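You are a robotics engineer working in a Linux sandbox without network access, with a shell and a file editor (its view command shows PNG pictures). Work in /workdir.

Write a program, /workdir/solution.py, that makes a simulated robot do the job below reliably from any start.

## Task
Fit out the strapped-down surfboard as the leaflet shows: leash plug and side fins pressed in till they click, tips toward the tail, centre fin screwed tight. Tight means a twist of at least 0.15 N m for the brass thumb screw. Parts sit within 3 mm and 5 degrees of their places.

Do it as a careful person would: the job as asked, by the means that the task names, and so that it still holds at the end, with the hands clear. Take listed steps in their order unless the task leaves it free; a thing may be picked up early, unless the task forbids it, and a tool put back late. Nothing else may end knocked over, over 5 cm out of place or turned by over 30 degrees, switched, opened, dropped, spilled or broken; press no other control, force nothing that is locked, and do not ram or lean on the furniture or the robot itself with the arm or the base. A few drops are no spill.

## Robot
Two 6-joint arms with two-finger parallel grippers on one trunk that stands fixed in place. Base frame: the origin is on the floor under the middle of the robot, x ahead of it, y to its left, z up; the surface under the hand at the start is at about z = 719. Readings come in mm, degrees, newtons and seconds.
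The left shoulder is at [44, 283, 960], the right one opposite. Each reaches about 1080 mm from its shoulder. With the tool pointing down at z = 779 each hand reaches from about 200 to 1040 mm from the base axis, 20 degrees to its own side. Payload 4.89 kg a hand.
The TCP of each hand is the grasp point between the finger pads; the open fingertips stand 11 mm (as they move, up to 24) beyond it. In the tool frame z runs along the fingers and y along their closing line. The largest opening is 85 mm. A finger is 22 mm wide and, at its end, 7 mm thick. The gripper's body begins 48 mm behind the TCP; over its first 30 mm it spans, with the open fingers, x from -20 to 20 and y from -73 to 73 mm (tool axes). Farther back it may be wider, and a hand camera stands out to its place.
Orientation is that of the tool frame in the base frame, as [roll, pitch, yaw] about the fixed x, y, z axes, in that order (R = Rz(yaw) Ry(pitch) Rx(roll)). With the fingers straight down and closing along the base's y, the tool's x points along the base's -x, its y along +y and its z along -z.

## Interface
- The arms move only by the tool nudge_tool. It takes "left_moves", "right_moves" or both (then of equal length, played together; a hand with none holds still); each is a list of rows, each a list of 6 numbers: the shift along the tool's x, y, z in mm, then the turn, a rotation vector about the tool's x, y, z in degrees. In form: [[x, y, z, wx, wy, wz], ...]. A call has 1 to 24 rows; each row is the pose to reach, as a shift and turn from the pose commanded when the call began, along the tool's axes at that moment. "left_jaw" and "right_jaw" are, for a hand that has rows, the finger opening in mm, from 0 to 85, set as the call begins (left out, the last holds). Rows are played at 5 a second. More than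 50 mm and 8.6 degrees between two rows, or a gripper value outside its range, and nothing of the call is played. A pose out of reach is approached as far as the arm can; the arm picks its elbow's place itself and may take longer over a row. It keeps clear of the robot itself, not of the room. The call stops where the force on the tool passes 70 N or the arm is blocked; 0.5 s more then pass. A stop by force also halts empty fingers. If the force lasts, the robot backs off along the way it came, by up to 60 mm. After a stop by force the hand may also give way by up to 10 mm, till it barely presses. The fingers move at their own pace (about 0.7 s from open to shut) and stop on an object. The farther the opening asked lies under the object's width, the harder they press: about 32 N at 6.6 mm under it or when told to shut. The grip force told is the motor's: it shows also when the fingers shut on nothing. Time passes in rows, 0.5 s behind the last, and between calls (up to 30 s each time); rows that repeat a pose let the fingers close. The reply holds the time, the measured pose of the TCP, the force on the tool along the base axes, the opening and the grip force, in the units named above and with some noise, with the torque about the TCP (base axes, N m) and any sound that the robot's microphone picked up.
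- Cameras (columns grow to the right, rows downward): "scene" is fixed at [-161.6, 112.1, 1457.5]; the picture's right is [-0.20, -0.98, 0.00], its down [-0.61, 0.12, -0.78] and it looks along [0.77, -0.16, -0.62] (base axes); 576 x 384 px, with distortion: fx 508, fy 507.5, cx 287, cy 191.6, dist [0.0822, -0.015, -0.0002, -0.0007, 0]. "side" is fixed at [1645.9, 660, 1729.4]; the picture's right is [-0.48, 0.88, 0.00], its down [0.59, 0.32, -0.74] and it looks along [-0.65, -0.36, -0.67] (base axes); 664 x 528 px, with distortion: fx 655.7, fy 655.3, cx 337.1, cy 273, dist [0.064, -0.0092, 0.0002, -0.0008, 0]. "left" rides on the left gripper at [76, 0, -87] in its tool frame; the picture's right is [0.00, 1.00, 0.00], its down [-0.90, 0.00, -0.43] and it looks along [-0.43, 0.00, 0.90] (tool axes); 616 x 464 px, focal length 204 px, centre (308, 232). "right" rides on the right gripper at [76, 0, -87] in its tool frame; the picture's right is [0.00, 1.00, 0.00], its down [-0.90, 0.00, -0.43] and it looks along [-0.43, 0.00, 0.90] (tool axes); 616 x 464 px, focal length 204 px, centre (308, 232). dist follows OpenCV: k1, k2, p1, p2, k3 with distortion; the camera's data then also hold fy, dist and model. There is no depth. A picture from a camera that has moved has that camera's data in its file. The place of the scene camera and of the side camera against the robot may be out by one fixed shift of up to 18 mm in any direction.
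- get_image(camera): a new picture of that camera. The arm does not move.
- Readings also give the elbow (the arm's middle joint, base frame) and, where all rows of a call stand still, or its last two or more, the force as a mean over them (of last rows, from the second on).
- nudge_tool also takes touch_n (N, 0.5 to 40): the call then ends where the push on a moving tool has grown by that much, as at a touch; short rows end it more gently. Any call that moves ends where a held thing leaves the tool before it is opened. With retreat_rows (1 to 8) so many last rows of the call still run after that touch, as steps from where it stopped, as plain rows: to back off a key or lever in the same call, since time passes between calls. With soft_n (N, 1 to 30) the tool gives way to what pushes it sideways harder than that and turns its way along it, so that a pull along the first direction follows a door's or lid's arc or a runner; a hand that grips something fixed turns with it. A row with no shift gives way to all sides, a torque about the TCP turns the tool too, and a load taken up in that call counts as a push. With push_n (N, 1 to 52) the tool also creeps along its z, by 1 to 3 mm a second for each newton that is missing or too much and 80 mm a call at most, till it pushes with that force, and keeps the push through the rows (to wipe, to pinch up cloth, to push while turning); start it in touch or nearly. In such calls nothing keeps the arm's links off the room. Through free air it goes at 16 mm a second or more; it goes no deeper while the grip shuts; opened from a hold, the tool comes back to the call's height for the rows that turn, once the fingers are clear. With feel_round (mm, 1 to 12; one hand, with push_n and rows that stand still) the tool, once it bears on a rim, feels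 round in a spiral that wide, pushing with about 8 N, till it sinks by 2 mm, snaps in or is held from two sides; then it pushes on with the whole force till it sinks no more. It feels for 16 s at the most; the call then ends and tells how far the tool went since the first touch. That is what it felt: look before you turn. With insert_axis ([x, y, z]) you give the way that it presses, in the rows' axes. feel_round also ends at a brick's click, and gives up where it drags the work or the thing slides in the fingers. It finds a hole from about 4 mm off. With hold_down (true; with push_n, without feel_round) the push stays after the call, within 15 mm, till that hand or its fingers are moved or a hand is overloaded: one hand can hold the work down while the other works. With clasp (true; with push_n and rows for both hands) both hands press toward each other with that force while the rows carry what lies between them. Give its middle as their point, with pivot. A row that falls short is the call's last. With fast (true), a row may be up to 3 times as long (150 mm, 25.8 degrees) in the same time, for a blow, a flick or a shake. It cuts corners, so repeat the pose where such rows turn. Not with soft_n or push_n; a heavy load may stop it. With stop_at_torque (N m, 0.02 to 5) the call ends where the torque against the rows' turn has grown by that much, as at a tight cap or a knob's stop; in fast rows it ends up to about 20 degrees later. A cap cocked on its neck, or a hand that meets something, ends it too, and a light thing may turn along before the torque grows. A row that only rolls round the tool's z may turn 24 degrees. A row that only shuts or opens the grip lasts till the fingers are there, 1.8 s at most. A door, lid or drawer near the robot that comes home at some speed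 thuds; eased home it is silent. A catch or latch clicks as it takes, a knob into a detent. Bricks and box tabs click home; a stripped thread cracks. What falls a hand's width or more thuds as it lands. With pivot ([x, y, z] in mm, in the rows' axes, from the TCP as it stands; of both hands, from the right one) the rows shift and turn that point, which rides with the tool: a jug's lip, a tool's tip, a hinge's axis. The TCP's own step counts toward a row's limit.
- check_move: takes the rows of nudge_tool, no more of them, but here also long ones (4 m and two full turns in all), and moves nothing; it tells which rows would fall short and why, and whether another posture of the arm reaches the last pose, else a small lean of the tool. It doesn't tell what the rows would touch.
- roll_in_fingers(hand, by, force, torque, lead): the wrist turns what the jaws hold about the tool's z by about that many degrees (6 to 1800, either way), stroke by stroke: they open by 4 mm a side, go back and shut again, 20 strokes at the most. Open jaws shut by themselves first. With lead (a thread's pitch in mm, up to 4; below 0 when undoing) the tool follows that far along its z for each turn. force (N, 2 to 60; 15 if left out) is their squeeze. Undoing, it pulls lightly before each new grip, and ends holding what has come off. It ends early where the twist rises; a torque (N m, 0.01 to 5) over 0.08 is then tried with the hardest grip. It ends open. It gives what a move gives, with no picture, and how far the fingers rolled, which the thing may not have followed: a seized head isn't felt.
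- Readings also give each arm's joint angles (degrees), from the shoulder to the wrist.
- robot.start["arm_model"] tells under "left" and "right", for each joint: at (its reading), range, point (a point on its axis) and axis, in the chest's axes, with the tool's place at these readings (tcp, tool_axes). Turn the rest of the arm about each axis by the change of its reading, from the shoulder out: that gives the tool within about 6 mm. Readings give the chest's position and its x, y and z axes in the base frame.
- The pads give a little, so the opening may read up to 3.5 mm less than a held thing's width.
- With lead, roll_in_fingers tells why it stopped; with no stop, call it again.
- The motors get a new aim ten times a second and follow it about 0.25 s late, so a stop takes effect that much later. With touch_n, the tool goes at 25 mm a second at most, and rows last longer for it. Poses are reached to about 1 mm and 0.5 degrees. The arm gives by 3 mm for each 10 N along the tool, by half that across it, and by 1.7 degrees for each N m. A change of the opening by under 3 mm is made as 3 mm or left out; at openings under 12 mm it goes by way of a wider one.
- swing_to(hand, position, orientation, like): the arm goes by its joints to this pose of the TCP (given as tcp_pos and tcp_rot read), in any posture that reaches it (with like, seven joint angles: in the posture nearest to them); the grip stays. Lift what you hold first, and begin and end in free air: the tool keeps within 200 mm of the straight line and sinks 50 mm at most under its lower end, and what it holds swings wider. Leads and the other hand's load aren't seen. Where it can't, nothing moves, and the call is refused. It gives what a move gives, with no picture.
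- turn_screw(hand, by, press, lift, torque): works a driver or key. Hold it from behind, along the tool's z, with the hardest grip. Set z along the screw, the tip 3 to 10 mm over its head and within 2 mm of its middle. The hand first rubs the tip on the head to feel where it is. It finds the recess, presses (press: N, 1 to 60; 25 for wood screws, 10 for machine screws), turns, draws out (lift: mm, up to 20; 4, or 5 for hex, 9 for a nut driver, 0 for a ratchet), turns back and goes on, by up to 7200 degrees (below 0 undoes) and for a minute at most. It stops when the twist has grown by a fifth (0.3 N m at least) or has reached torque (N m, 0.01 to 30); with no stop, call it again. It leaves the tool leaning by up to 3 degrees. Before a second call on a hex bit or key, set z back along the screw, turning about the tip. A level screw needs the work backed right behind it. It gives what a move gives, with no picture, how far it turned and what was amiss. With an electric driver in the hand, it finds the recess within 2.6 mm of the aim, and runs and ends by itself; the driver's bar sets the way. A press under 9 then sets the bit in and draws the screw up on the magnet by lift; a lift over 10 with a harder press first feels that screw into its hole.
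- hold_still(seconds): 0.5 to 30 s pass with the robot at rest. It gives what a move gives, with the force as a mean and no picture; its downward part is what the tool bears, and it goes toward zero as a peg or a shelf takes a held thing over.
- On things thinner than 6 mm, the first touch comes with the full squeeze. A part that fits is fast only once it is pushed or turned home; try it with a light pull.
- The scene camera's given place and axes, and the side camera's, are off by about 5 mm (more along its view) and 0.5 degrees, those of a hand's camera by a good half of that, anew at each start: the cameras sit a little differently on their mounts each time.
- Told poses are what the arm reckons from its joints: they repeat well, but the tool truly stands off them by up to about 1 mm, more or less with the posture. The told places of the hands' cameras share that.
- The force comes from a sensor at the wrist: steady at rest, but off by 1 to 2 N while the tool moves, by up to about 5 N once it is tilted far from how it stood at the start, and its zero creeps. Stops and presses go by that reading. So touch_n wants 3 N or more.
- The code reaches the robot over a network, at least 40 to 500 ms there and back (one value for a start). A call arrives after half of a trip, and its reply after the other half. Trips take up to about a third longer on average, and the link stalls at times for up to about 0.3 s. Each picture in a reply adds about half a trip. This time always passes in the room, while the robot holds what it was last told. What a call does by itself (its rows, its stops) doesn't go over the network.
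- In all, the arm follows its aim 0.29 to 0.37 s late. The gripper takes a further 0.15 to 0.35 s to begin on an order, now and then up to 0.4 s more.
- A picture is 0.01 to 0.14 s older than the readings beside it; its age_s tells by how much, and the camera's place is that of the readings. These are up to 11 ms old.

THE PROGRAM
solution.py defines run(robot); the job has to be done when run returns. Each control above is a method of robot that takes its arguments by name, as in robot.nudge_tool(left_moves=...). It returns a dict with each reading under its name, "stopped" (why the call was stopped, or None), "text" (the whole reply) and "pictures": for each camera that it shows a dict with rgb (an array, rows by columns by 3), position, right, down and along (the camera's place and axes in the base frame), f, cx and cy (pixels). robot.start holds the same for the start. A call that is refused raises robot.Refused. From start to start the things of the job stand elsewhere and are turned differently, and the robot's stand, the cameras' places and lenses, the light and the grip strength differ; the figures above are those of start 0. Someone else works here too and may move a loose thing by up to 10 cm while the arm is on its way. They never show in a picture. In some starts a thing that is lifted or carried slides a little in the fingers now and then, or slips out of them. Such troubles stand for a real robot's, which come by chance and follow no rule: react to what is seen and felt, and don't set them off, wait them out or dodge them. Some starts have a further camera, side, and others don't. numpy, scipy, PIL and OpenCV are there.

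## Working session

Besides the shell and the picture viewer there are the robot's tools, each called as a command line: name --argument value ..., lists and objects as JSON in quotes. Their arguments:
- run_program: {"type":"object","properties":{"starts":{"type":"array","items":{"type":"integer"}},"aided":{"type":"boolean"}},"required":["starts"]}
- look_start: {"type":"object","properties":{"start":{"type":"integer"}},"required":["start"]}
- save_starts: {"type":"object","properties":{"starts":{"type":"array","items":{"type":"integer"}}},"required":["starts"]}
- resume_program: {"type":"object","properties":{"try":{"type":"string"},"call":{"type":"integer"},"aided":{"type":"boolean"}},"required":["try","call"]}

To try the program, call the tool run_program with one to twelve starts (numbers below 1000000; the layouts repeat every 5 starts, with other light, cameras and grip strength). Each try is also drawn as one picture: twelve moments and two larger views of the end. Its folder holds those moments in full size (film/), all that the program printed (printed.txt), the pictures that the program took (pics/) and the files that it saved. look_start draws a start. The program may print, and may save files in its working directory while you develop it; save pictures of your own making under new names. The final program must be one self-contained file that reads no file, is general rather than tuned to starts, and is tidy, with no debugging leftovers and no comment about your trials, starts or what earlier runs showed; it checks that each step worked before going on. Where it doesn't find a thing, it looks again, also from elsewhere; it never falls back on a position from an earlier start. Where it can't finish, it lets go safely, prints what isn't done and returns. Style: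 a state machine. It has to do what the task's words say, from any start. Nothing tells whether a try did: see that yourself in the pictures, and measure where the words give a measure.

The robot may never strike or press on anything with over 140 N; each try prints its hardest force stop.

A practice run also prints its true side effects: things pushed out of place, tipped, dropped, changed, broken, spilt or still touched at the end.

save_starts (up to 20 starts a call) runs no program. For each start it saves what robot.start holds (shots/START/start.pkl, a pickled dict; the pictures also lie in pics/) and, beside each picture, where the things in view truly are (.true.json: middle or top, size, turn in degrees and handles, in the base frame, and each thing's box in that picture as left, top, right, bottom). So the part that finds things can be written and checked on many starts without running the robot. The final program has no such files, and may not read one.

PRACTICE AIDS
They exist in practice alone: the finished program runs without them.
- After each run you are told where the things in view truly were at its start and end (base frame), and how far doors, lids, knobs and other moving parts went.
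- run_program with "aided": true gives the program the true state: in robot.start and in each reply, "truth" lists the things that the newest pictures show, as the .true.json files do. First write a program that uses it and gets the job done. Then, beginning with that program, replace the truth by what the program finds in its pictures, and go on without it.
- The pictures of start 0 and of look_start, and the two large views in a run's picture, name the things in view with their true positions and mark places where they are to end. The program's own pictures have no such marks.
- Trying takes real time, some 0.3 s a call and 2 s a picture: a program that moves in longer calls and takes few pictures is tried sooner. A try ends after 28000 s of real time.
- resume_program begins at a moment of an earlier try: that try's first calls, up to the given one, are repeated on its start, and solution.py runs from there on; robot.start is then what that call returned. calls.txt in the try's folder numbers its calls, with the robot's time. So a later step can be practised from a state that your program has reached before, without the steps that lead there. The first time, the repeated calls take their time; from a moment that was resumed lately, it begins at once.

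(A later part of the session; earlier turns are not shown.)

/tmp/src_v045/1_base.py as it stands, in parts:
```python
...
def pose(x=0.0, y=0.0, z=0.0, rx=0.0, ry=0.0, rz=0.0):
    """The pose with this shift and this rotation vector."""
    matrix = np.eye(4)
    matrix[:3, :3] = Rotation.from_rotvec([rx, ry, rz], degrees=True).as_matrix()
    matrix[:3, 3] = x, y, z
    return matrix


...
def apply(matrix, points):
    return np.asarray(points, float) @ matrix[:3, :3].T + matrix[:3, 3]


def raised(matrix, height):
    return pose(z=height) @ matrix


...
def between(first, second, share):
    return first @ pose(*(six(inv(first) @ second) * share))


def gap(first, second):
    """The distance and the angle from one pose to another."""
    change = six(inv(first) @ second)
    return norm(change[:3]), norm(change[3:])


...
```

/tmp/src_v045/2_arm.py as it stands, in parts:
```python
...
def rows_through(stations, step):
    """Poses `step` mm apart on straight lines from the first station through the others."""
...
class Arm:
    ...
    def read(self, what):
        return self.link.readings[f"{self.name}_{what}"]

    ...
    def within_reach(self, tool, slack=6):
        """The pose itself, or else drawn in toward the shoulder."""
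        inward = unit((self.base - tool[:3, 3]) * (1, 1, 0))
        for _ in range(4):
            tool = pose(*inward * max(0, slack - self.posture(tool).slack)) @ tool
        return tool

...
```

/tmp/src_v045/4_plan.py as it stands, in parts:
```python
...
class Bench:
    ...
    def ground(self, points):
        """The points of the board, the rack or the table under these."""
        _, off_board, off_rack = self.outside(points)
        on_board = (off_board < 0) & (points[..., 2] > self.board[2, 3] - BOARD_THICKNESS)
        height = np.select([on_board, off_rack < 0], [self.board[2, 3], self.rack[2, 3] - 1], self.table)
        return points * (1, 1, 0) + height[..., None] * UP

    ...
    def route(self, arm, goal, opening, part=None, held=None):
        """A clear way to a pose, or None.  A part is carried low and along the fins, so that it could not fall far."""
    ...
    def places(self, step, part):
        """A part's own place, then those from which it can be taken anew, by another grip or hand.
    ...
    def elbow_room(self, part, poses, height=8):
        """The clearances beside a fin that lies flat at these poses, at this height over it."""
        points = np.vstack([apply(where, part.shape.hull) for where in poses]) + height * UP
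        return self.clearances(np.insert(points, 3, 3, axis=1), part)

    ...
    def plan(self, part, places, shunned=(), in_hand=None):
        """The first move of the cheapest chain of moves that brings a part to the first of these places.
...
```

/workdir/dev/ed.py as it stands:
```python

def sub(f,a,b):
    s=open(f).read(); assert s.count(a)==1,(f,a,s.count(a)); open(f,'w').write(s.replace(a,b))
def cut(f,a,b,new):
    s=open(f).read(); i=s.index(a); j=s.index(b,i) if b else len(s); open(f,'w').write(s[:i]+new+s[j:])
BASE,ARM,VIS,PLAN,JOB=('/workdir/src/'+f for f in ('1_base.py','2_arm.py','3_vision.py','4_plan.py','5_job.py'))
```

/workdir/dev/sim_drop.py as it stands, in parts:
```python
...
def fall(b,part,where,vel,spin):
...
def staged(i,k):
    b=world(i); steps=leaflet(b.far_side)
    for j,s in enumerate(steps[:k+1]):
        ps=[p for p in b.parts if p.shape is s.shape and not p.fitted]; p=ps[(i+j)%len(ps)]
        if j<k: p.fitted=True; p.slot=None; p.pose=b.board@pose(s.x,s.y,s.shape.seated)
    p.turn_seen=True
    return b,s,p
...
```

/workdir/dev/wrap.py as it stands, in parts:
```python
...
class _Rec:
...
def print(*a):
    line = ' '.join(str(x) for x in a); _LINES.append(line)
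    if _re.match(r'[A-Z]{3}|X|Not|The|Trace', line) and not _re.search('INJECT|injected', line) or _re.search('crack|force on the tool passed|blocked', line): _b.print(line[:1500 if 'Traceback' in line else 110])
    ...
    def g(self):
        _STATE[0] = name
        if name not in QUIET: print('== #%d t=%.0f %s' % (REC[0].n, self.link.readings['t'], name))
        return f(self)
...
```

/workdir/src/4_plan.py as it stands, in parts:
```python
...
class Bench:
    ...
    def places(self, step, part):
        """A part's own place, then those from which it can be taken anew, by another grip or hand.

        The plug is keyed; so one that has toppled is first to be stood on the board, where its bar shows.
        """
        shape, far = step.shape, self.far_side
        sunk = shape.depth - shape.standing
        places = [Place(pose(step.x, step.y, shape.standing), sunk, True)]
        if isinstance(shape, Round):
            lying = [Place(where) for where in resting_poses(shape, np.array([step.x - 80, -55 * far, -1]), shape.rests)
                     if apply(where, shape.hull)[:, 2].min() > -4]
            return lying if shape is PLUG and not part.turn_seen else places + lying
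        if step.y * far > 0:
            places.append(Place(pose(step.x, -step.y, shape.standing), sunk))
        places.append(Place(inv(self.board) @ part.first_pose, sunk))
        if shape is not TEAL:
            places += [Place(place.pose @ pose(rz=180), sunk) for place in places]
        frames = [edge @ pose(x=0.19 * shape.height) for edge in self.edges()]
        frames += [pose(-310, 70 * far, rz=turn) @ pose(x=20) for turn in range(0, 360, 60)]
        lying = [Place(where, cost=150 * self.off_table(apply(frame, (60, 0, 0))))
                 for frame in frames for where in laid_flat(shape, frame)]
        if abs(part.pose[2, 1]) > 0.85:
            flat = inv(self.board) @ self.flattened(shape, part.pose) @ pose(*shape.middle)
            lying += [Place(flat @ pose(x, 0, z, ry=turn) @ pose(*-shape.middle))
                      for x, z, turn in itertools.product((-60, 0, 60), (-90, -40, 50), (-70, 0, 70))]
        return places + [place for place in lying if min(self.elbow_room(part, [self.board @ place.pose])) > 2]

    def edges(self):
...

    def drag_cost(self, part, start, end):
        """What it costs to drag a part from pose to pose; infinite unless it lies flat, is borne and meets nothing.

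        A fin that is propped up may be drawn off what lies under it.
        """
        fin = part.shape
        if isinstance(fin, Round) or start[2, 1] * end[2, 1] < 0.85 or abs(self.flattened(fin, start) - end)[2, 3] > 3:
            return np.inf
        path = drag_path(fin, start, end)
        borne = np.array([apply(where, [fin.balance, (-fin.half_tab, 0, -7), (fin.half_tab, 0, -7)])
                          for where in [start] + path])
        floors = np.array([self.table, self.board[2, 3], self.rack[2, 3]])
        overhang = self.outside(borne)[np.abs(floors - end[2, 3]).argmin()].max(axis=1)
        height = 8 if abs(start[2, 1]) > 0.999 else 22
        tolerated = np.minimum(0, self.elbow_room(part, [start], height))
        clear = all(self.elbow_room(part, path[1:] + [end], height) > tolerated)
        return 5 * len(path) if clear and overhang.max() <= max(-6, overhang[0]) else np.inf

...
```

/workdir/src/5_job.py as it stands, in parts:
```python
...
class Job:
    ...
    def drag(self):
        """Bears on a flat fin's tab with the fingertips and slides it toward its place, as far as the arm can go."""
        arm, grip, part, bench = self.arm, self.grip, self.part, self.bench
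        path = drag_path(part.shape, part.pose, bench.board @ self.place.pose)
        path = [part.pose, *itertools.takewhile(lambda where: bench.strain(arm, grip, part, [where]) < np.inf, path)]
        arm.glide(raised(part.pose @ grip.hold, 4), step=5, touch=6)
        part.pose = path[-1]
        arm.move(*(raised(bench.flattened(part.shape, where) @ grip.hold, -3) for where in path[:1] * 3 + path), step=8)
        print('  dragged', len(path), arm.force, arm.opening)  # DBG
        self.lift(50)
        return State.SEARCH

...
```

```bash
cd /workdir && cat src/2_arm.py; cat dev/off.py dev/calls.py
```

```text
# ---------------------------------------------------------------------------------- arms

Posture = namedtuple("Posture", "slack roll ease balls upper_arm")
CAMERA = np.array([76.0, 0.0, -87.0])


def fingertip(opening):
    """How far the fingertips stand beyond the TCP; the fingers swing on 57 mm links."""
    return np.sqrt(57.15 ** 2 - (opening / 2 - 5.5) ** 2) - 32.9


@lru_cache
def hand_balls(opening):
    """Balls (x, y, z, radius) in the tool frame that cover the hand, but for its very tips."""
    y, z = opening / 2, fingertip(opening)
    knuckle = 54 + opening / 10
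    finger = [(y + 7, z - 22, 11), (y + 14, z - 42, 15), ((y + 22 + knuckle) / 2, -46, 15), (knuckle, -68, 15)]
    balls = [(0, s * out, back, radius) for s in (1, -1) for out, back, radius in finger]
    balls += [(x, s * (y + 4), z - back, 4) for x in (-7, 7) for s in (1, -1) for back in (7, 15)]
    balls += [(0, s * 18, -68, 20) for s in (1, -1)] + [(77, s * 22, -98, 18) for s in (1, 0, -1)]
    return np.array(balls + [(0, 0, -110, 42), (-42, 0, -98, 22), (0, 0, -155, 45), (0, 0, -200, 45)])


def hand_blocks(opening):
    """Convex blocks in the tool frame that cover what the hand hides from its own camera."""
    y, z = opening / 2, fingertip(opening)
    pad = [(11, y, z), (11, y + 8, z), (11, y + 15, z - 12), (11, y, z - 40), (11, y + 17, z - 40)]
    links = [(20, y - 1, z - 38), (20, y + 30, z - 42), (20, 5, -75), (20, 75, -75)]
    blocks = [[(sx * a, sy * b, c) for a, b, c in block for sx in (1, -1)]
              for block in (pad, links) for sy in (1, -1)]
    return blocks + [[(a, sy * 40, c) for a, c in ((-30, -45), (20, -48), (38, -82)) for sy in (1, -1)]]


def rows_through(stations, step):
    """Poses `step` mm apart on straight lines from the first station through the others."""
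    rows = []
    for start, end in zip(stations, stations[1:]):
        distance, angle = gap(start, end)
        count = int(np.ceil(max(distance / step, angle / min(7.0, step), 1)))
        rows += [between(start, end, (i + 1) / count) for i in range(count)]
    return rows


class Link:
    """The line to the robot; it keeps the newest readings and all that was heard."""

    def __init__(self, robot):
        self.robot = robot
        self.readings = robot.start
        self.sounds = []

    def call(self, control, **arguments):
        try:
            reply = getattr(self.robot, control)(**arguments)
        except self.robot.Refused as refusal:
            raise Trouble(f"{control} was refused: {refusal}") from refusal
        self.sounds += [line for line in reply["text"].splitlines() if line.startswith("heard")]
        if "left_tcp_pos" in reply:
            self.readings = reply
        return reply

    def clicks(self):
        return sum("snap" in sound or "click" in sound for sound in self.sounds)


class Arm:
    """One arm with its hand and camera.

    Rows count from the commanded pose, which is never told, and sticking joints leave the
    hand a little off it.  So `aim` follows that pose with a Kalman filter.
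    """

    def __init__(self, link, name):
        self.link, self.name = link, name
        self.side = 1 if name == "left" else -1
        self.mount = np.eye(4)
        self.bias = np.zeros(3)
        self.gains = np.ones(3)
        self.calibrated = False
        self.zero = np.zeros(3)
        self.reset_aim()
        model = link.robot.start["arm_model"][name]
        joints = np.array(model["point"]) + link.readings["chest position"]
        across = np.array(model["axis"][1])
        self.base = joints[0]
        self.upper, self.fore = (norm(np.cross(joints[i + 1] - joints[i], across)) for i in (2, 3))
        self.offset = abs((joints[5] - joints[0]) @ across)
        self.neck, self.length = np.abs(np.array(model["axis"][5:]) @ np.subtract(model["tcp"], model["point"][5]))
        self.rest = self.upright(self.base + (390, self.side * 180, 140))
        self.keep_out_at_rest = self.keep_out(self.rest)

    def read(self, what):
        return self.link.readings[f"{self.name}_{what}"]

    @property
    def tool(self):
        turn = Rotation.from_euler("xyz", self.read("tcp_rot"), degrees=True)
        return pose(*self.read("tcp_pos") - self.bias, *turn.as_rotvec(degrees=True))

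    @property
    def opening(self):
        return self.read("grip_width")

    @property
    def force(self):
        return np.array(self.link.readings.get(f"{self.name}_mean force", self.read("wrist_force"))) - self.zero

    def tare(self):
        self.zero = self.zero + self.force

    def reset_aim(self):
        self.aim = self.tool
        self.doubt = np.diag([0.5] * 3 + [0.25] * 3) ** 2

    def posture(self, tool, opening=30):
        """For a pose of the tool: the reach left over, the last joint's angle, the ease (0 where the arm is cramped,
        at a limit or at a singularity, 1 well clear of that), balls from hand to elbow, and the upper arm's ends."""
        wrist = tool[:3, 3] - self.length * tool[:3, 2]
        out = wrist - self.base
        swing = np.arctan2(out[1], out[0]) + self.side * np.arcsin(min(1, self.offset / norm(out[:2])))
        ahead = np.array([np.cos(swing), np.sin(swing), 0])
        across = np.array([-ahead[1], ahead[0], 0])
        neck = unit(np.cross(tool[:3, 2], across))
        bend = wrist - self.neck * neck
        end = bend + self.side * self.offset * across
        span = norm(end - self.base)
        cosine = (self.upper ** 2 + span ** 2 - self.fore ** 2) / (2 * self.upper * span)
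        rise = np.arcsin((end - self.base)[2] / span) + np.arccos(np.clip(cosine, -1, 1))
        elbow = self.base + self.upper * (np.cos(rise) * ahead + np.sin(rise) * UP)
        links = [wrist, wrist - 20 * tool[:3, 2], (wrist + bend) / 2, bend, bend - 20 * neck, (bend + end) / 2]
        links += [end + (elbow - end) * share for share in np.linspace(0, 1, 9)]
        hand = hand_balls(opening)
        balls = np.vstack([np.c_[apply(tool, hand[:, :3]), hand[:, 3]], np.c_[links, np.full(len(links), 52)]])
        roll = np.degrees(np.arctan2(neck @ tool[:3, 1], -neck @ tool[:3, 0]))
        pitch = 90 + heading((neck @ ahead, neck[2])) - heading(((end - elbow) @ ahead, (end - elbow)[2]))
        off_trunk = min(x - (215 if z < self.base[2] - 75 else 130) for x, _, z in (wrist, bend))
        off_shoulder = min(np.hypot(x - self.base[0], y + self.base[1]) - 230 for x, y, _ in (wrist, bend))
        ease = min((172 - abs(roll)) / 10, (270 - pitch) / 6, (0.93 - abs(tool[:3, 2] @ across)) / 0.08,
                   ((end - self.base) @ ahead - 120) / 30, (span - 240) / 25, off_trunk / 15, off_shoulder / 15)
        upper_arm = np.array([self.base, elbow]) - 138 * self.side * across
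        return Posture(self.upper + self.fore - span, roll, ease, balls, upper_arm)

    def keep_out(self, tool):
        """Balls that the other arm has to keep out of; the robot gives the upper arm a wide berth."""
        posture = self.posture(tool, self.opening)
        return np.vstack([posture.balls, np.insert(np.linspace(*posture.upper_arm, 7), 3, 105, axis=1)])

    def reaches(self, tool, slack, ease=1):
        posture = self.posture(tool)
        return posture.ease >= ease and posture.slack >= slack

    def within_reach(self, tool, slack=6):
        """The pose itself, or else drawn in toward the shoulder."""
        inward = unit((self.base - tool[:3, 3]) * (1, 1, 0))
        for _ in range(4):
            tool = pose(*inward * max(0, slack - self.posture(tool).slack)) @ tool
        return tool

    def rolled(self, tool, roll):
        """The tool turned about its own axis, so that the last joint stands at this angle."""
        return tool @ pose(rz=wrap(roll - self.posture(tool).roll))

    def upright(self, point, roll=0.0):
        return self.rolled(placed(DOWN, point), roll)

    def sweep(self, start, end):
        """Stations up to the end pose that turn the wrist the way that its limits allow."""
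        rolls = [self.posture(tool).roll for tool in (start, end)]
        count = int(max(gap(start, end)[1] / 40, abs(rolls[1] - rolls[0]) / 90))
        stations = []
        for share in np.linspace(0, 1, count + 2)[1:-1]:
            mixed = start + (end - start) * share
            along = unit(mixed[:3, 2])
            lean = unit(np.cross(-UP, along)) * np.degrees(np.arccos(np.clip(-along[2], -1, 1)))
            stations.append(self.rolled(pose(*mixed[:3, 3], *lean) @ DOWN, np.interp(share, (0, 1), rolls)))
        return stations + [end]

    def move(self, *stations, step=40.0, jaw=None, touch=None, rest=2):
        """Goes straight through the stations, `step` mm a row.  False if the robot stopped short."""
        path = rows_through((self.aim,) + stations, step)
        path += [path[-1] if path else self.aim] * rest
        for first in range(0, len(path), 24):
            batch = path[first:first + 24]
            order = {f"{self.name}_moves": [six(inv(self.aim) @ row).tolist() for row in batch]}
            if jaw is not None and first == 0:
                order[f"{self.name}_jaw"] = min(jaw, 85)
            if touch:
                order["touch_n"] = touch
            stopped = self.link.call("nudge_tool", **order)["stopped"]
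            if stopped:
                if "row's line" in stopped:
                    self._follow(min(rows_through([self.aim] + batch, 0.2), key=lambda row: gap(row, self.tool)[0]))
                    self.doubt[:3, :3] += 0.25 ** 2 * np.eye(3)
                else:
                    self.reset_aim()
                if "left the tool" in stopped:
                    raise Trouble(f"the part slipped out of the {self.name} hand")
                return False
            self._follow(batch[-1])
        return True

    def _follow(self, aim):
        carry = np.eye(6)
        carry[:3, 3:] = np.radians(np.cross(np.eye(3), aim[:3, 3] - self.aim[:3, 3])).T
        self.doubt = carry @ self.doubt @ carry.T + np.diag([0.03] * 3 + [0.003] * 3) ** 2
        self.aim = aim

    def glide(self, *stations, **options):
        """A move that has to end in free air."""
        if not self.move(*stations, **options):
            raise Trouble(f"the {self.name} arm stopped: {self.link.readings['stopped']}")
        self.settle()
        self.tare()

    def settle(self):
        """Corrects the aim by a reading taken in free air."""
        tool = self.tool
        error = np.r_[tool[:3, 3] - self.aim[:3, 3], six(tool @ inv(self.aim))[3:]]
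        if norm(error[:3]) > 7 + 4 * np.sqrt(np.trace(self.doubt[:3, :3])):
            self.reset_aim()
            raise Trouble(f"the {self.name} arm fell short by {norm(error[:3]):.0f} mm")
        gain = self.doubt @ inv(self.doubt + np.diag([0.4] * 3 + [0.2] * 3) ** 2)
        change = gain @ error
        self.doubt = self.doubt - gain @ self.doubt
        self.aim = placed(pose(0, 0, 0, *change[3:]) @ self.aim, self.aim[:3, 3] + change[:3])

    def set_jaw(self, opening):
        self.move(jaw=opening, rest=7)

    def look(self):
        return View(self.link.call("get_image", camera=self.name)["pictures"][self.name], self)
import sys,pickle,json,time,types,glob
for f in sorted(glob.glob('/workdir/src/*.py')): exec(compile(open(f).read(),f,'exec'))
np.set_printoptions(precision=2,suppress=True,linewidth=170)
def save(f,im): cv2.imwrite(f,np.ascontiguousarray(np.clip(im,0,255).astype(np.uint8)[...,::-1]))
def overlay(view,pts,scale=2,crop=None,col=(0,255,0)):
    px=view.project(pts); im=view.rgb.copy(); im[view.hidden>0]=im[view.hidden>0]*0.7+(0,0,40)
    x0=y0=0
    if crop:
        c=np.median(px,axis=0).astype(int); x0=int(np.clip(c[0]-crop,0,im.shape[1]-2*crop)); y0=int(np.clip(c[1]-crop,0,im.shape[0]-2*crop)); im=im[y0:y0+2*crop,x0:x0+2*crop]
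    im=np.ascontiguousarray(np.clip(cv2.resize(im,None,fx=scale,fy=scale,interpolation=cv2.INTER_CUBIC),0,255).astype(np.uint8))
    for p in (px-(x0,y0)+0.5)*scale-0.5:
        if abs(p).max()<1e4: cv2.circle(im,(int(round(p[0])),int(round(p[1]))),1,col,-1)
    return im
def tile(ims,cols):
    h=max(i.shape[0] for i in ims); w=max(i.shape[1] for i in ims)
    ims=[np.pad(i,((0,h-i.shape[0]),(0,w-i.shape[1]),(0,0))) for i in ims]
    while len(ims)%cols: ims.append(ims[0]*0)
    return np.vstack([np.hstack(ims[i:i+cols]) for i in range(0,len(ims),cols)])
def old_views(run,mount=(0.3,-3.7,-1.2,0,-0.39,0)):
    s=pickle.load(open('/workdir/shots/0/start.pkl','rb')); link=Link(types.SimpleNamespace(start=s)); arms={n:Arm(link,n) for n in('left','right')}
    arms['left'].mount=pose(*mount); arms['left'].calibrated=True
    V=[]
    for d in pickle.load(open(f'/workdir/runs/{run}_start0/shots.pkl','rb')):
        link.readings=d['reading']; v=View(d,arms[d['hand']]); v.tag=d['tag']; v.truth=d['truth']; v.reading=d['reading']; V.append(v)
    return V,arms
def load(run):
    log=pickle.load(open(glob.glob(f'/workdir/runs/{run}/log.pkl')[0],'rb'))
    for n,kw,r,st in log:
        if isinstance(r,dict):
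            for p in r['pictures'].values(): p['rgb']=cv2.imdecode(np.frombuffer(p['rgb'],np.uint8),1)
    return log
class End(BaseException): pass
class Replay:
    class Refused(Exception): pass
    def __init__(s,log,upto=None): s.log=log; s.start=log[0][2]; s.n=0; s.upto=upto or len(log)-1
    def __getattr__(s,name):
        def f(**kw):
            s.n+=1
            if s.n>s.upto or s.log[s.n][0]!=name: raise End(s.n)
            if isinstance(s.log[s.n][2],str): raise s.Refused(s.log[s.n][2])
            return s.log[s.n][2]
        return f
def views_of(run):
    """all views of a run, with the mounts that it printed"""
    import re
    log=load(run); link=Link(types.SimpleNamespace(start=log[0][2])); arms={n:Arm(link,n) for n in('left','right')}; V={}; boards={}
    for l in open((glob.glob(f'/workdir/runs/{run}/dbg.txt')+[f'/workdir/runs/{run}/printed.txt'])[0]):
        m=re.match(r'(left|right) \[(.*?)\].*\[(.*?)\]',l)
        if m: a=arms[m[1]]; a.mount=pose(*map(float,m[2].split()[:6])); a.calibrated=True; boards[m[1]]=pose(*map(float,m[3].split()))
    k={'left':0,'right':0}
    for i,(n,kw,r,st) in enumerate(log):
        if isinstance(r,str): continue
        if 'left_tcp_pos' in r: link.readings=r
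        if n=='get_image':
            c=kw['camera']; v=View(r['pictures'][c],arms.get(c)); v.state=st; v.truth=r.get('truth'); v.name=c; v.n=i; V[i]=v
            if c in k:
                k[c]+=1
                if k[c]==2 and c in boards: v.balance(boards[c]); arms[c].gains=v.gains
    return V,boards,log
def truth_of(*a): return ''
def expect(*a): return ''
def replay(run,upto=None,quiet=True,stop_at_trouble=0):
    """runs the job on a log; returns the job and the traceback frames' locals at the n-th trouble"""
    import io,contextlib
    log=load(run); job=Job(Replay(log,upto)); state=State.SURVEY; k=0; frames={}
    with contextlib.redirect_stdout(io.StringIO() if quiet else sys.stdout):
        while state is not State.DONE:
            try: state=getattr(job,state.name.lower())()
            except (Trouble,End) as e:
                k+=1
                if isinstance(e,End) or k==stop_at_trouble:
                    tb=e.__traceback__
                    while tb: frames[tb.tb_frame.f_code.co_name]=dict(tb.tb_frame.f_locals); tb=tb.tb_next
                    break
                state=job.after_trouble_in(state)
    return job,frames
def why(b,arm,goal,opening,part=None,held=None):
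    start=arm.aim; print('start',six(start),'goal',six(goal))
    st=[start]+arm.sweep(start,goal)
    for t in [start]+rows_through(st,60):
        p=arm.posture(t); print('  ',t[:3,3],t[:3,2],'slack %.0f roll %.0f'%(p.slack,p.roll),p.easy,'room %.0f'%b.room(arm,[t],opening,part,held))
exec(open('/workdir/dev/off.py').read())
V,B,log=views_of(sys.argv[1]); h=sys.argv[2]; I=inv(B[h])
for i in range(int(sys.argv[3]),int(sys.argv[4])+1):
    n,kw,r,st=log[i]
    if isinstance(r,dict) and h+'_moves' in kw:
        T=I@pose(*r[h+'_tcp_pos'],*Rotation.from_euler('xyz',r[h+'_tcp_rot'],degrees=True).as_rotvec(degrees=True))
        print(i,st,len(kw[h+'_moves']),r[h+'_grip_width'],T[:3,3].round(1),T[:3,2],'F',(np.array(r[h+'_wrist_force'])@B[h][:3,:3]).round(1),'M',(np.array(r[h+'_wrist_torque'])@B[h][:3,:3]),(r.get('stopped') or '')[:20])
if len(sys.argv)>5: save('/tmp/a.png',tile([V[max(k for k in V if k<=int(a))].rgb for a in sys.argv[5:]],3))
```

```bash
cd /workdir && cat dev/t_drops.py | head -70; for r in runs/039_* runs/045_* runs/03[0-8]_*; do awk -v r=$r '/^INJECT.*fin/{s=$0; getline; k=1; next} k&&/^Found/{ if ($5>0.5) {print r, s, "->", $5, $7,$8,$9,$10; k=0}} k&&/nowhere/{print r, s, "LOST"; k=0}' $r/dbg.txt; done 2>/dev/null | sed 's/runs\///; s/INJECT//; s/E\[.*//' | head -80
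```

```text
exec(open('/workdir/dev/sim_drop.py').read().split("if __name__=='__main__':\n    N=")[0])
R=pickle.load(open('/workdir/dev/cases/drops.pkl','rb'))
def dropped(n):
    i,k,u,w=R[n]; b,s,p=staged(i,k); p.slot=None; p.pose=b.board@w
    if isinstance(p.shape,Fin):
        floor=b.ground(apply(p.pose,p.shape.balance))[2]; flat=p.shape.flattened(p.pose,floor)
        if gap(flat,p.pose)[1]<6 and abs(apply(p.pose,p.shape.middle)[2]-floor)<8: p.pose=flat
    elif 5<tilt(p.pose)<175: p.pose=pose(*p.pose[:3,3],rz=heading(-p.pose[:3,2]))@pose(ry=-round(tilt(p.pose)/2+.1)*2)
    p.turn_seen=tilt(p.pose)<3
    return b,s,p
def label(n):
    i,k,u,w=R[n]; sh=leaflet(1)[k].shape; m=apply(w,sh.middle)
    return '%d L%d k%d u%.2f %s t%d h%d'%(n,i,k,u,m.round().astype(int),tilt(w),heading(w[:3,2]))
def one(n):
    if apply(R[n][3],leaflet(1)[R[n][1]].shape.middle)[2]<-100: return n,['FLOOR']
    return n,chain2(*dropped(n))
if __name__=='__main__':
    try: old=pickle.load(open('/workdir/dev/cases/res.pkl','rb'))
    except: old={}
    a=sys.argv[1]
    ns=range(len(R)) if a=='all' else [n for n,o in old.items() if o[-1][0] in 'NL'] if a=='bad' else list(map(int,sys.argv[1:]))
    for n,o in Pool().imap(one,ns,1):
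        old[n]=o
        if o[-1][0] in 'NLF' or a not in('all','bad'): print(label(n),' '.join(o),flush=True)
    pickle.dump(old,open('/workdir/dev/cases/res.pkl','wb'))
    print([sum(o[-1][0] in 'NL' for n,o in old.items() if R[n][1]==k) for k in range(7)],'of',len(R))
039_start100  centre fin [140.  -0. 129.] -> 0.91 [144. -52. -86.] 
039_start100  far front fin [-73.  56. 139.] -> 0.89 [-42. 31. 3.] 
039_start100  near front fin [-208.  -60.  116.] -> 0.92 [-232. -59. 59.] 
039_start100  far rear fin [226. -98.  52.] -> 0.9 [100. -18. -87.] 
039_start100  near rear fin [205. -46.  28.] -> 0.78 [ 221. -109. -75.]
039_start101  centre fin [191. -15.  57.] -> 0.94 [241. -16. -15.] 
039_start101  far front fin [-177.   60.  132.] -> 0.93 [-222. 63. 58.] 
039_start101  near front fin [148. -56.  79.] -> 0.8 [246. -95. -69.] 
039_start102  centre fin [-46.  -0. 133.] -> 0.89 [-86. -73. 4.] 
039_start102  far front fin [-283.  -57.  104.] -> 0.89 [-308. 22. 3.] 
039_start102  near front fin [  6. -60. 117.] -> 0.82 [-25. -60. 62.] 
039_start102  far rear fin [137. -39.  91.] -> 0.83 [124. 24. -87.] 
039_start102  near rear fin [151. -56.  34.] -> 0.85 [223. -4. -75.] 
039_start103  centre fin [292. -46.  63.] -> 0.86 [287. -43. -2.] 
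039_start103  far front fin [-283.   44.  104.] -> 0.92 [-297. 147. 3.] 
039_start103  near front fin [ 86. -60. 114.] -> 0.82 [ 235. -114. -72.]
039_start103  far rear fin [ 71.  -7. 117.] -> 0.97 [119. 24. -39.] 
039_start103  near rear fin [178. -50.  29.] -> 0.94 [145. -57. -39.] 
039_start104  centre fin [242. -30.  63.] -> 0.82 [136. -24. -20.] 
039_start104  far front fin [291. -48.  44.] -> 0.77 [392. -41. -40.] 
039_start104  near front fin [216. -27.  40.] -> 0.93 [162. -46. -29.] 
039_start104  far rear fin [ 296. -134.   50.] -> 0.98 [136. -71. -87.] 
039_start104  near rear fin [151. -54.  33.] -> 0.86 [210. -31. -77.] 
045_start125  centre fin [267. -39.  74.] -> 0.94 [ 203. -102. -66.]
045_start125  far front fin [ -2.  94. 153.] -> 0.86 [-62. 43. 3.] 
045_start125  near front fin [-179. -133.  128.] LOST
045_start126  centre fin [-20.   0. 140.] -> 0.9 [-26. -59. 4.] 
045_start126  far front fin [114.  60. 139.] -> 0.82 [224. 71. -75.] 
045_start126  near front fin [-128.  -60.  124.] -> 0.9 [-126. -144. 3.] 
045_start126  far rear fin [181. -70.  70.] -> 0.83 [152. 2. -87.] 
045_start126  near rear fin [178. -48.  42.] -> 0.92 [233. -95. -74.] 
045_start127  centre fin [182. -13.  95.] -> 0.85 [223. -34. -73.] 
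045_start127  far front fin [-282.   83.  115.] -> 0.87 [-292. 111. 60.] 
045_start127  near front fin [-26. -66. 132.] LOST
045_start128  centre fin [113.  -0. 140.] -> 0.87 [212. -49. -76.] 
045_start128  far front fin [-283.   95.  114.] -> 0.88 [-294. 34. 3.] 
045_start128  near front fin [148. -56.  90.] -> 0.82 [ 228. -108. -73.]
045_start129  far front fin [234.   4.  58.] -> 0.78 [205. 86. -83.] 
038_start0  centre fin [  7.  -0. 134.] -> 0.79 [-31. -3. 71.] 
038_start0  far front fin [141. -29. 131.] -> 0.71 [210. 48. -75.] 
038_start0  near front fin [152. -55.  93.] -> 0.79 [ 234. -123. -73.]
038_start0  far rear fin [-26.  45. 125.] LOST
038_start0  near rear fin [205. -46.  34.] -> 0.91 [140. -57. -39.] 
038_start1  centre fin [ 34.  -0. 133.] -> 0.91 [-19. 0. 69.] 
038_start1  far front fin [225.  -6.  76.] -> 0.74 [212. 82. -83.] 
038_start1  near front fin [-101.  -60.  116.] -> 0.88 [-143. -59. 59.] 
038_start1  far rear fin [-26.  45. 126.] -> 0.91 [355. 56. -69.] 
038_start1  near rear fin [ -65. -110.  103.] -> 0.7 [ 173. -168. -87.]
038_start2  centre fin [140.  -0. 128.] -> 0.9 [125. -57. -86.] 
038_start2  far front fin [-283.   19.  104.] -> 0.81 [-300. 88. 3.] 
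038_start2  far rear fin [211. -78.  66.] -> 0.76 [227. -27. -74.] 
038_start2  near rear fin [ -7. -85. 109.] -> 0.64 [ 190. -144. -87.]
038_start3  centre fin [267. -38.  58.] -> 0.83 [178. -24. -20.] 
038_start3  far front fin [-282.  103.  105.] -> 0.75 [-300. 120. 58.] 
038_start3  far rear fin [  2.  33. 117.] -> 0.89 [185. 68. -87.] 
038_start3  near rear fin [152. -55.  33.] -> 0.89 [124. -56. -39.] 
038_start4  centre fin [113.   0. 130.] -> 0.92 [235. 40. -72.] 
038_start4  far front fin [-75.  60. 116.] -> 0.98 [-96. 60. 60.] 
038_start4  near front fin [140. -60.  97.] -> 0.87 [216. -12. -75.] 
038_start4  far rear fin [ -3.  32. 126.] -> 0.93 [-19. 103. 3.] 
038_start4  near rear fin [138. -57.  59.] -> 0.77 [229. -29. -74.] 
```

```bash
cd /workdir && sed -n 196,235p runs/045_start128/dbg.txt | grep -v "    fit" | cut -c1-170; grep -E "^Edge" runs/045_start128/dbg.txt; cat dev/sim_drop.py | head -60
```

```text
INJECT near front fin [148. -56.  90.]
      #263 nudge_tool ['heard: thud']
CARRY: injected
== #263 t=821 recover
== #266 t=830 search
  fin pose 0.6 [ 676.13 -350.76  729.04   72.3   -26.23  -36.44]
  fin pose 0.49 [ 660.97 -375.44  781.53   -6.38  159.34   53.05]
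  fin pose 0.48 [ 650.81 -370.94  805.71    0.9   151.49   41.11]
  found orange side fin 0.97 281 [ 227. -108.  -74.] E[ 653.5 -393.4  739.1] y-41.7 t75.4 f722.6 T[ 653 -393  740] y-42 t76 f721
  fin pose 0.47 [ 668.59 -392.31  746.27   -2.46 -144.38 -103.28]
  fin pose 0.47 [ 671.51 -391.28  739.33  -97.47  -14.39   30.5 ]
  fin pose 0.46 [ 679.8  -389.45  752.55 -107.44  -29.63   44.47]
Found orange side fin 0.82 240 [ 228. -108.  -73.] E[ 653.4 -394.   739.9] y-41.6 t75.8 f724.3 T[ 653 -393  740] y-42 t76 f721
== #285 t=883 choose
near front fin right cost 1148 g300D lean 9 5 to [ 104. -189.  -87.] 
== #285 t=883 locate
  located [-0.25 -0.08  0.3   0.    0.1   0.03] 0.87 86
== #288 t=914 drag
  dragged 14 [ 0.92 -0.99  3.68] 71.2
      #292 nudge_tool ['heard: thud, thud']
== #292 t=929 search
  fin pose 0.22 [ 741.95 -527.    775.74  -94.64  121.03  -45.87]
  fin pose 0.21 [ 708.41 -447.5   751.44   29.72   76.92   10.6 ]
  fin pose 0.21 [ 630.84 -414.42  703.33  -24.69  -47.93   -4.09]
  found orange side fin 0.38 105 [315.  22. -69.] E[ 758.6 -510.2  743.7] y-35.7 t72.0 f721.4 T[1015   52  862] y-104 t0 f798
Found orange side fin 0.0 0 [315.  22. -69.] E[ 758.6 -510.2  743.7] y-35.7 t72.0 f721.4 T[1015   52  862] y-104 t0 f798
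  fin pose 0.26 [ 599.99 -519.47  693.43  -35.07  -12.6   -99.32]
  fin pose 0.22 [ 605.48 -508.81  708.89  -25.66   -4.89 -101.3 ]
Edge 1.3243616135247294 0.96 198
"""my own rough drop model (measured shapes), to get likely resting poses for testing the planner"""
exec(open('/workdir/dev/t_case.py').read().split("if __name__=='__main__':\n    for n")[0])
import mujoco
def q(M): x,y,z,w=Rotation.from_matrix(M[:3,:3]).as_quat(); return f'pos="{M[0,3]/1e3} {M[1,3]/1e3} {M[2,3]/1e3}" quat="{w} {x} {y} {z}"'
def geoms(shape,assets):
    def mesh(P):
        n=f'm{len(assets)}'; assets.append(f'<mesh name="{n}" vertex="{" ".join(map(str,(np.array(P)/1e3).ravel()))}"/>'); return f'<geom type="mesh" mesh="{n}"/>'
    if isinstance(shape,Round):
        return ''.join(f'<geom type="cylinder" size="{r/1e3} {((t if i else 0)-b)/2e3}" pos="0 0 {((t if i else 0)+b)/2e3}"/>' for i,(r,t,b) in enumerate(shape.drums))
    C=shape.corners[:20]; out=''
    for a,b in (((0,1,2),(17,18,19)),((2,3),(15,16,17)),((3,4,5),(14,15)),((5,6,7),(13,14)),((7,8,9),(10,11,12,13))):
        P=C[list(a)+list(b)]; m=[(C[a[0]]+C[b[-1]])/2,(C[a[-1]]+C[b[0]])/2]
        out+=mesh([p+(0,s*1.2,0) for p in P for s in (1,-1)]+[p+(0,s*shape.thickness/2*(1-0.55*p[2]/shape.height),0) for p in m for s in (1,-1)])
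    out+=f'<geom type="box" size="{shape.half_tab/1e3} {shape.thickness/2e3} .0075" pos="0 0 -.0075"/>'
    if shape is TEAL: out+='<geom type="box" size=".025 .0044 .003" pos="-.075 0 -.005"/>'
    return out
def fall(b,part,where,vel,spin):
    I=inv(b.board); assets=[]; f=b.far_side
    xs,ws=BOARD_PLAN; P=[(x,s*w,z) for x,w in zip(xs,ws) for s in (1,-1) for z in (0,-55)]
    assets.append(f'<mesh name="board" vertex="{" ".join(map(str,(np.array(P)/1e3).ravel()))}"/>')
    W=f'<geom type="mesh" mesh="board"/><geom type="box" size=".8 .35 .02" pos="-.355 {f*.117} -.1107"/><geom type="box" size=".09 .127 .009" {q(I@b.rack@pose(-20,0,-10))}/>'
    W+=f'<geom type="box" size=".22 .003 .15" {q(pose(90,f*(190+.35*45),45,rx=-f*19))}/>'
    for p in b.parts:
        if p is not part: W+=f'<body {q(I@p.pose)}>{geoms(p.shape,assets)}</body>'
    W+=f'<body {q(I@where)}><freejoint/>{geoms(part.shape,assets)}</body>'
    m=mujoco.MjModel.from_xml_string(f'<mujoco><option timestep=".001" cone="elliptic"/><default><geom friction=".45 .002 .0002" condim="6" solref=".005 .8"/></default><asset>{"".join(assets)}</asset><worldbody>{W}</worldbody></mujoco>')
    d=mujoco.MjData(m); d.qvel[:3]=I[:3,:3]@vel/1e3; d.qvel[3:]=spin
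    mujoco.mj_step(m,d,3000); w,x,y,z=d.qpos[3:]
    return pose(*d.qpos[:3]*1e3,*Rotation.from_quat([x,y,z,w]).as_rotvec(degrees=True))
def staged(i,k):
    b=world(i); steps=leaflet(b.far_side)
    for j,s in enumerate(steps[:k+1]):
        ps=[p for p in b.parts if p.shape is s.shape and not p.fitted]; p=ps[(i+j)%len(ps)]
        if j<k: p.fitted=True; p.slot=None; p.pose=b.board@pose(s.x,s.y,s.shape.seated)
    p.turn_seen=True
    return b,s,p
def drops(a):
    i,k=a; b,s,p=staged(i,k); r=np.random.default_rng(i*10+k)
    for n in (1,2,None):
        mv=b.plan(p,b.places(s,p)[:n])
        if mv.cost<np.inf: break
    c,arm,g,p.pose,place=mv; arm.aim=arm.within_reach(raised(p.pose@g.hold,26),1)
    rows=rows_through([arm.aim]+b.route(arm,arm.within_reach(raised(b.board@place.pose@g.hold,40+place.sunk),2),np.mean(g.width),p,inv(g.hold)),30)
    L=np.cumsum([0]+[gap(x,y)[0] for x,y in zip(rows,rows[1:])]); out=[]
    for u in (np.arange(N)+r.random(N))/N:
        j=min(len(rows)-1,max(1,int(np.searchsorted(L,u*L[-1])))); t=between(rows[j-1],rows[j],r.random())
        out.append((i,k,round(u,2),fall(b,p,t@inv(g.hold),(rows[j]-rows[j-1])[:3,3]*5*r.uniform(.5,1),r.normal(0,.7,3))))
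    return out
if __name__=='__main__':
    N=int(sys.argv[1]); R=sum(Pool().map(drops,list(itertools.product(range(5),range(7))),1),[])
    pickle.dump(R,open('/workdir/dev/cases/drops.pkl','wb'))
    import collections
    for k in range(7):
        sh=leaflet(1)[k].shape; c=collections.Counter()
        for i,kk,u,w in R:
            if kk==k:
                m=apply(w,sh.middle); c[('floor' if m[2]<-100 else 'board' if m[2]>0 and m[0]<50 else 'rack' if m[0]>245 else 'table' if m[0]>50 else 'under')+('' if isinstance(sh,Round) else ' flat' if abs(w[2,1])>.995 else ' up' if tilt(w)<10 else ' lean')]+=1
        print(k,dict(c.most_common()))
```

```bash
cd /workdir && python3 - <<'E'
import glob,re
for f in sorted(glob.glob('runs/0[2-4]*/dbg.txt')):
    L=open(f).read().splitlines(); k=None; out=None; inj=False
    for l in L:
        m=re.match(r'(.*?) (left|right) cost \d+ (g\w+)',l)
        if m: k=(m[1],m[3])
        if l.startswith('INJECT'): inj=True
        if l.startswith('  shut'): inj=False
        if re.match(r'\w+: .*(slipped|not in the fingers)',l) and k and not inj and 'fin' in k[0]: out=[f[5:-8],*k,l.split(':')[0]]
        if out and l.startswith('Found'):
            m=re.match(r'Found .* fin (\S+) \d+ (\[.*?\]).*? t(\S+)',l)
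            if m and float(m[1])>.5: print(*out,m[2],m[3]); out=None
        if out and 'nowhere' in l: print(*out,'LOST'); out=None
E
```

```text
038_start2 centre fin g340 CARRY [ 122. -102.  -86.] 90.0
038_start3 far front fin g150E SHOW [-291.   61.    3.] 90.0
038_start3 near front fin g0 CARRY [364.  37. -26.] 0.3
041_start45 far front fin g30 CARRY [-150.   77.   60.] 0.5
041_start45 far rear fin g0 CARRY [113. 124. -87.] 90.0
041_start47 far rear fin g45 CARRY [ 92. 111. -39.] 1.9
041_start47 far rear fin g45 CARRY [207. 117. -87.] 90.0
041_start49 far front fin g5 CARRY [105.  60. -30.] 0.8
041_start49 far rear fin g0 CARRY [121.  95. -39.] 0.9
041_start49 near rear fin g0 CARRY [161. -54. -39.] 1.5
041_start49 near rear fin g0 CARRY [124. -58. -37.] 1.3
041_start52 centre fin g0 CARRY [-127.    1.   57.] 6.6
041_start53 near front fin g0 CARRY [-295. -176.    3.] 90.0
041_start54 far rear fin g0 CARRY [ 359. -121.  -69.] 90.0
041_start55 far rear fin g0 CARRY [161. 100. -87.] 90.0
042_start107 centre fin g900E CARRY [221. -27. -73.] 78.6
043_start115 centre fin g0 CARRY [ 128. -117.  -86.] 90.0
045_start129 centre fin g0 CARRY [371. -34. -14.] 35.4
```

```bash
cd /workdir && OMP_NUM_THREADS=1 python3 dev/calls.py 045_start128 right 286 293 288 297 301; ls runs/045_start128/film | head -20; nproc
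```

```text
286 locate 24 69.9 [ 166.9 -114.5  -19.5] [ 0.11 -0.05 -0.99] F [ 0.7 -0.6 -0.5] M [0.07 0.07 0.  ] 
287 locate 10 69.9 [158.5 -82.3 -19. ] [ 0.14 -0.07 -0.99] F [ 0.2 -1.6 -0.1] M [ 0.22 -0.01  0.02] 
289 drag 12 69.9 [165.8 -86.2 -65.4] [ 0.14 -0.07 -0.99] F [-0.6 -0.7 -0.5] M [ 0.08 -0.09  0.02] 
290 drag 24 71.2 [ 110.7 -167.5  -68.1] [ 0.03  0.08 -1.  ] F [0.6 1.1 3. ] M [ 0.03 -0.03  0.05] 
291 drag 3 71.2 [ 110.1 -173.1  -68.9] [ 0.04  0.08 -1.  ] F [0.2 0.9 3.3] M [-0.08 -0.1   0.  ] 
292 drag 13 69.9 [ 109.7 -173.1  -20.1] [ 0.03  0.08 -1.  ] F [-0.1 -0.5 -0.1] M [ 0.09 -0.01 -0.02] 
293 search 18 85.1 [ 93.5 -77.6 212.4] [-0. -0. -1.] F [ 0.2 -0.8 -0.7] M [ 0.13  0.02 -0.03] 
00_0s.png
01_41s.png
02_82s.png
03_139s.png
04_212s.png
05_316s.png
06_510s.png
07_716s.png
08_966s.png
09_1133s.png
10_1332s.png
11_1504s.png
2
```

View /tmp/a.png

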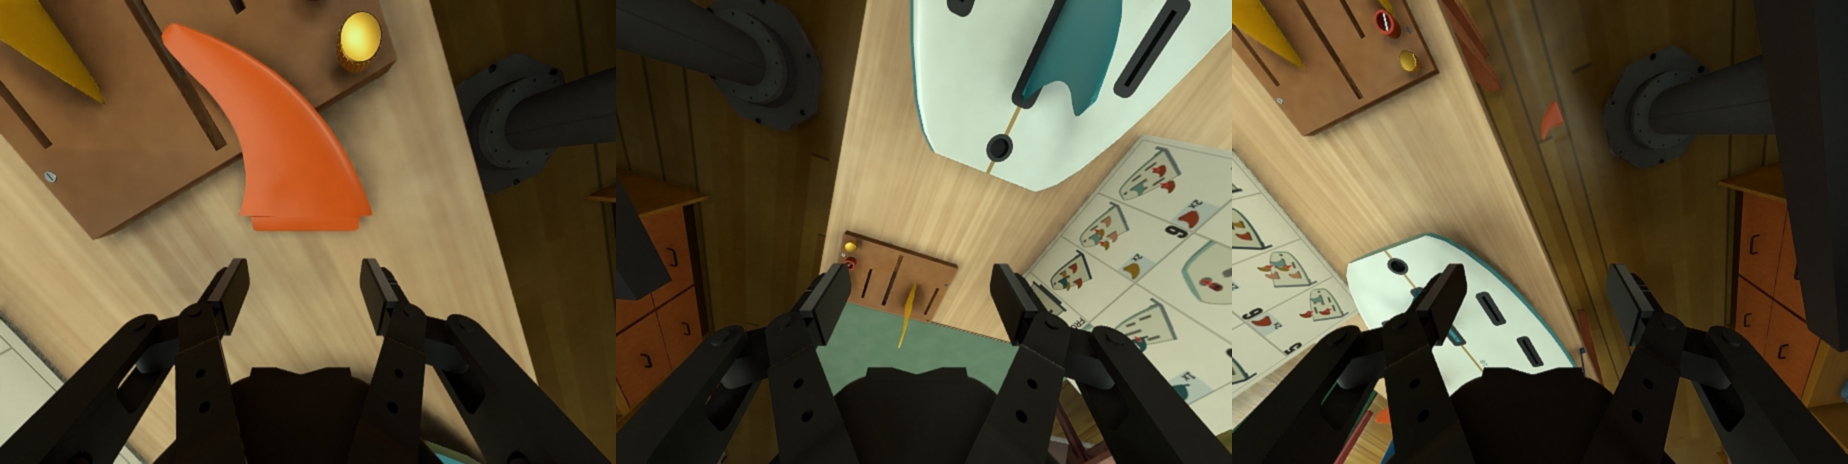

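```bash
cd /workdir && python3 - <<'E'
exec(open('dev/ed.py').read())
sub(PLAN,'''        return places + [place for place in lying if min(self.elbow_room(part, [self.board @ place.pose])) > 2]
''','''        return places + [place for place in lying for poses in [[self.board @ place.pose]]
                         if min(self.elbow_room(part, poses)) > 2 and max(self.overhangs(shape, poses)) < -6]
''')
sub(PLAN,'''        borne = np.array([apply(where, [fin.balance, (-fin.half_tab, 0, -7), (fin.half_tab, 0, -7)])
                          for where in [start] + path])
        floors = np.array([self.table, self.board[2, 3], self.rack[2, 3]])
        overhang = self.outside(borne)[np.abs(floors - end[2, 3]).argmin()].max(axis=1)
''','''        overhangs = self.overhangs(fin, [start] + path)
''')
sub(PLAN,"clear and overhang.max() <= max(-6, overhang[0])","clear and max(overhangs) <= max(-6, overhangs[0])")
sub(PLAN,'''    def drag_cost(self''','''    def overhangs(self, fin, poses):
        """How far a flat fin's tab or balance point is, at each pose, beyond the edge of what bears it at the last."""
        points = [fin.balance, (-fin.half_tab, 0, -7), (fin.half_tab, 0, -7)]
        floors = np.array([self.table, self.board[2, 3], self.rack[2, 3]])
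        outside = self.outside(np.array([apply(where, points) for where in poses]))
        return outside[np.abs(floors - poses[-1][2, 3]).argmin()].max(axis=1)

    def may_lie(self, part, where):
        return min(self.elbow_room(part, [where])) > 2 and max(self.overhangs(part.shape, [where])) < -6

    def drag_cost(self''')
sub(PLAN,'''        return places + [place for place in lying for poses in [[self.board @ place.pose]]
                         if min(self.elbow_room(part, poses)) > 2 and max(self.overhangs(shape, poses)) < -6]
''','''        return places + [place for place in lying if self.may_lie(part, self.board @ place.pose)]
''')
sub(JOB,'''        path = [part.pose, *itertools.takewhile''','''        if self.place.cost and len(path) > 6:
            del path[-3:]    # it may slip under the fingers, so the last bit to a brink follows after another look
        path = [part.pose, *itertools.takewhile''')
E
cp dev/cases/drops.pkl /tmp/drops_keep.pkl
cat > dev/t_lanes.py <<'E'
exec(open('/workdir/dev/sim_drop.py').read().split("if __name__=='__main__':\n    N=")[0])
def one(a):
    i,k=a; b,s,p=staged(i,k); r=np.random.default_rng(i*10+k)
    for n in (1,2,None):
        mv=b.plan(p,b.places(s,p)[:n])
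        if mv.cost<np.inf: break
    c,arm,g,p.pose,place=mv; arm.aim=arm.within_reach(raised(p.pose@g.hold,26),1)
    rows=rows_through([arm.aim]+b.route(arm,arm.within_reach(raised(b.board@place.pose@g.hold,40+place.sunk),2),np.mean(g.width),p,inv(g.hold)),30)
    L=np.cumsum([0]+[gap(x,y)[0] for x,y in zip(rows,rows[1:])]); bad=[]
    for u in (np.arange(N)+r.random(N))/N:
        j=min(len(rows)-1,max(1,int(np.searchsorted(L,u*L[-1])))); t=between(rows[j-1],rows[j],r.random())
        w=t@inv(g.hold); foot=apply(w,p.shape.hull); clear=(foot-b.ground(foot))[:,2].min()
        w=fall(b,p,raised(w,-min(30,clear-2)),(rows[j]-rows[j-1])[:3,3]*5*r.uniform(.5,1),r.normal(0,1.5,3))
        m=apply(w,p.shape.middle)
        if m[2]<-100 or (m[2]<-50 and m[0]<0): bad.append(apply(inv(b.board),t[:3,3])[:2].round().astype(int).tolist())
    pts=[apply(inv(b.board),rows[int(np.searchsorted(L,u*L[-1]*.999))][:3,3]).round().astype(int).tolist() for u in (.3,.5,.7,.85)]
    return 'L%d k%d len%d lost %d  %s'%(i,k,L[-1],len(bad),str(pts).replace(', ',' ')),len(bad)
if __name__=='__main__':
    N=int(sys.argv[1]); t=0
    for o,n in Pool().imap(one,[(i,k) for k in (1,3,4,5,6) for i in range(5)]): print(o); t+=n
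    print(t/25/N)
E
time OMP_NUM_THREADS=1 python3 dev/t_lanes.py 40
```

```text
L0 k1 len527 lost 0  [[216 -23 69] [140 0 139] [34 0 146] [-46 0 147]]
L1 k1 len527 lost 0  [[216 -23 69] [140 0 139] [34 0 146] [-46 0 147]]
L2 k1 len527 lost 0  [[216 -23 69] [140 0 139] [34 0 146] [-46 0 147]]
L3 k1 len527 lost 0  [[216 -23 69] [140 0 139] [34 0 146] [-46 0 147]]
L4 k1 len527 lost 0  [[216 -23 69] [140 0 139] [34 0 146] [-46 0 147]]
L0 k3 len708 lost 2  [[166 70 80] [57 86 148] [-80 106 148] [-189 123 148]]
L1 k3 len747 lost 0  [[167 -40 91] [49 6 153] [-77 56 146] [-178 95 146]]
L2 k3 len726 lost 0  [[149 -20 82] [53 -46 129] [-78 -80 129] [-183 -107 129]]
L3 k3 len696 lost 7  [[148 -126 51] [39 -128 123] [-98 -131 123] [-207 -133 123]]
L4 k3 len708 lost 1  [[149 70 59] [40 86 127] [-97 106 127] [-206 123 127]]
L0 k4 len696 lost 6  [[148 -126 51] [39 -128 123] [-98 -131 123] [-207 -133 123]]
L1 k4 len726 lost 0  [[148 -20 77] [52 -46 125] [-79 -80 125] [-184 -107 125]]
L2 k4 len696 lost 4  [[149 -126 55] [40 -129 127] [-97 -131 127] [-206 -133 127]]
L3 k4 len763 lost 0  [[157 -53 70] [33 -60 125] [-128 -60 125] [-235 -60 125]]
L4 k4 len696 lost 2  [[148 -126 51] [39 -129 123] [-98 -131 123] [-207 -133 123]]
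L0 k5 len561 lost 0  [[178 30 38] [125 44 97] [19 70 110] [-61 90 110]]
L1 k5 len638 lost 0  [[181 -71 38] [112 -32 114] [20 19 116] [-72 71 116]]
L2 k5 len561 lost 0  [[193 30 52] [140 44 111] [33 70 124] [-47 90 124]]
L3 k5 len633 lost 1  [[189 -71 52] [127 -37 102] [28 19 129] [-64 71 125]]
L4 k5 len561 lost 0  [[178 30 38] [125 44 97] [19 70 110] [-61 90 110]]
L0 k6 len551 lost 3  [[178 -151 38] [90 -140 58] [19 -131 111] [-61 -120 111]]
L1 k6 len554 lost 1  [[178 -51 38] [125 -61 97] [19 -80 110] [-61 -95 110]]
L2 k6 len551 lost 5  [[178 -151 38] [90 -140 58] [19 -131 111] [-61 -120 111]]
L3 k6 len554 lost 1  [[178 -51 38] [125 -61 97] [19 -80 110] [-61 -95 110]]
L4 k6 len551 lost 2  [[178 -151 38] [90 -140 58] [19 -131 111] [-61 -120 111]]
0.034999999999999996
real	1m8.304s
user	2m10.288s
sys	0m0.420s
```

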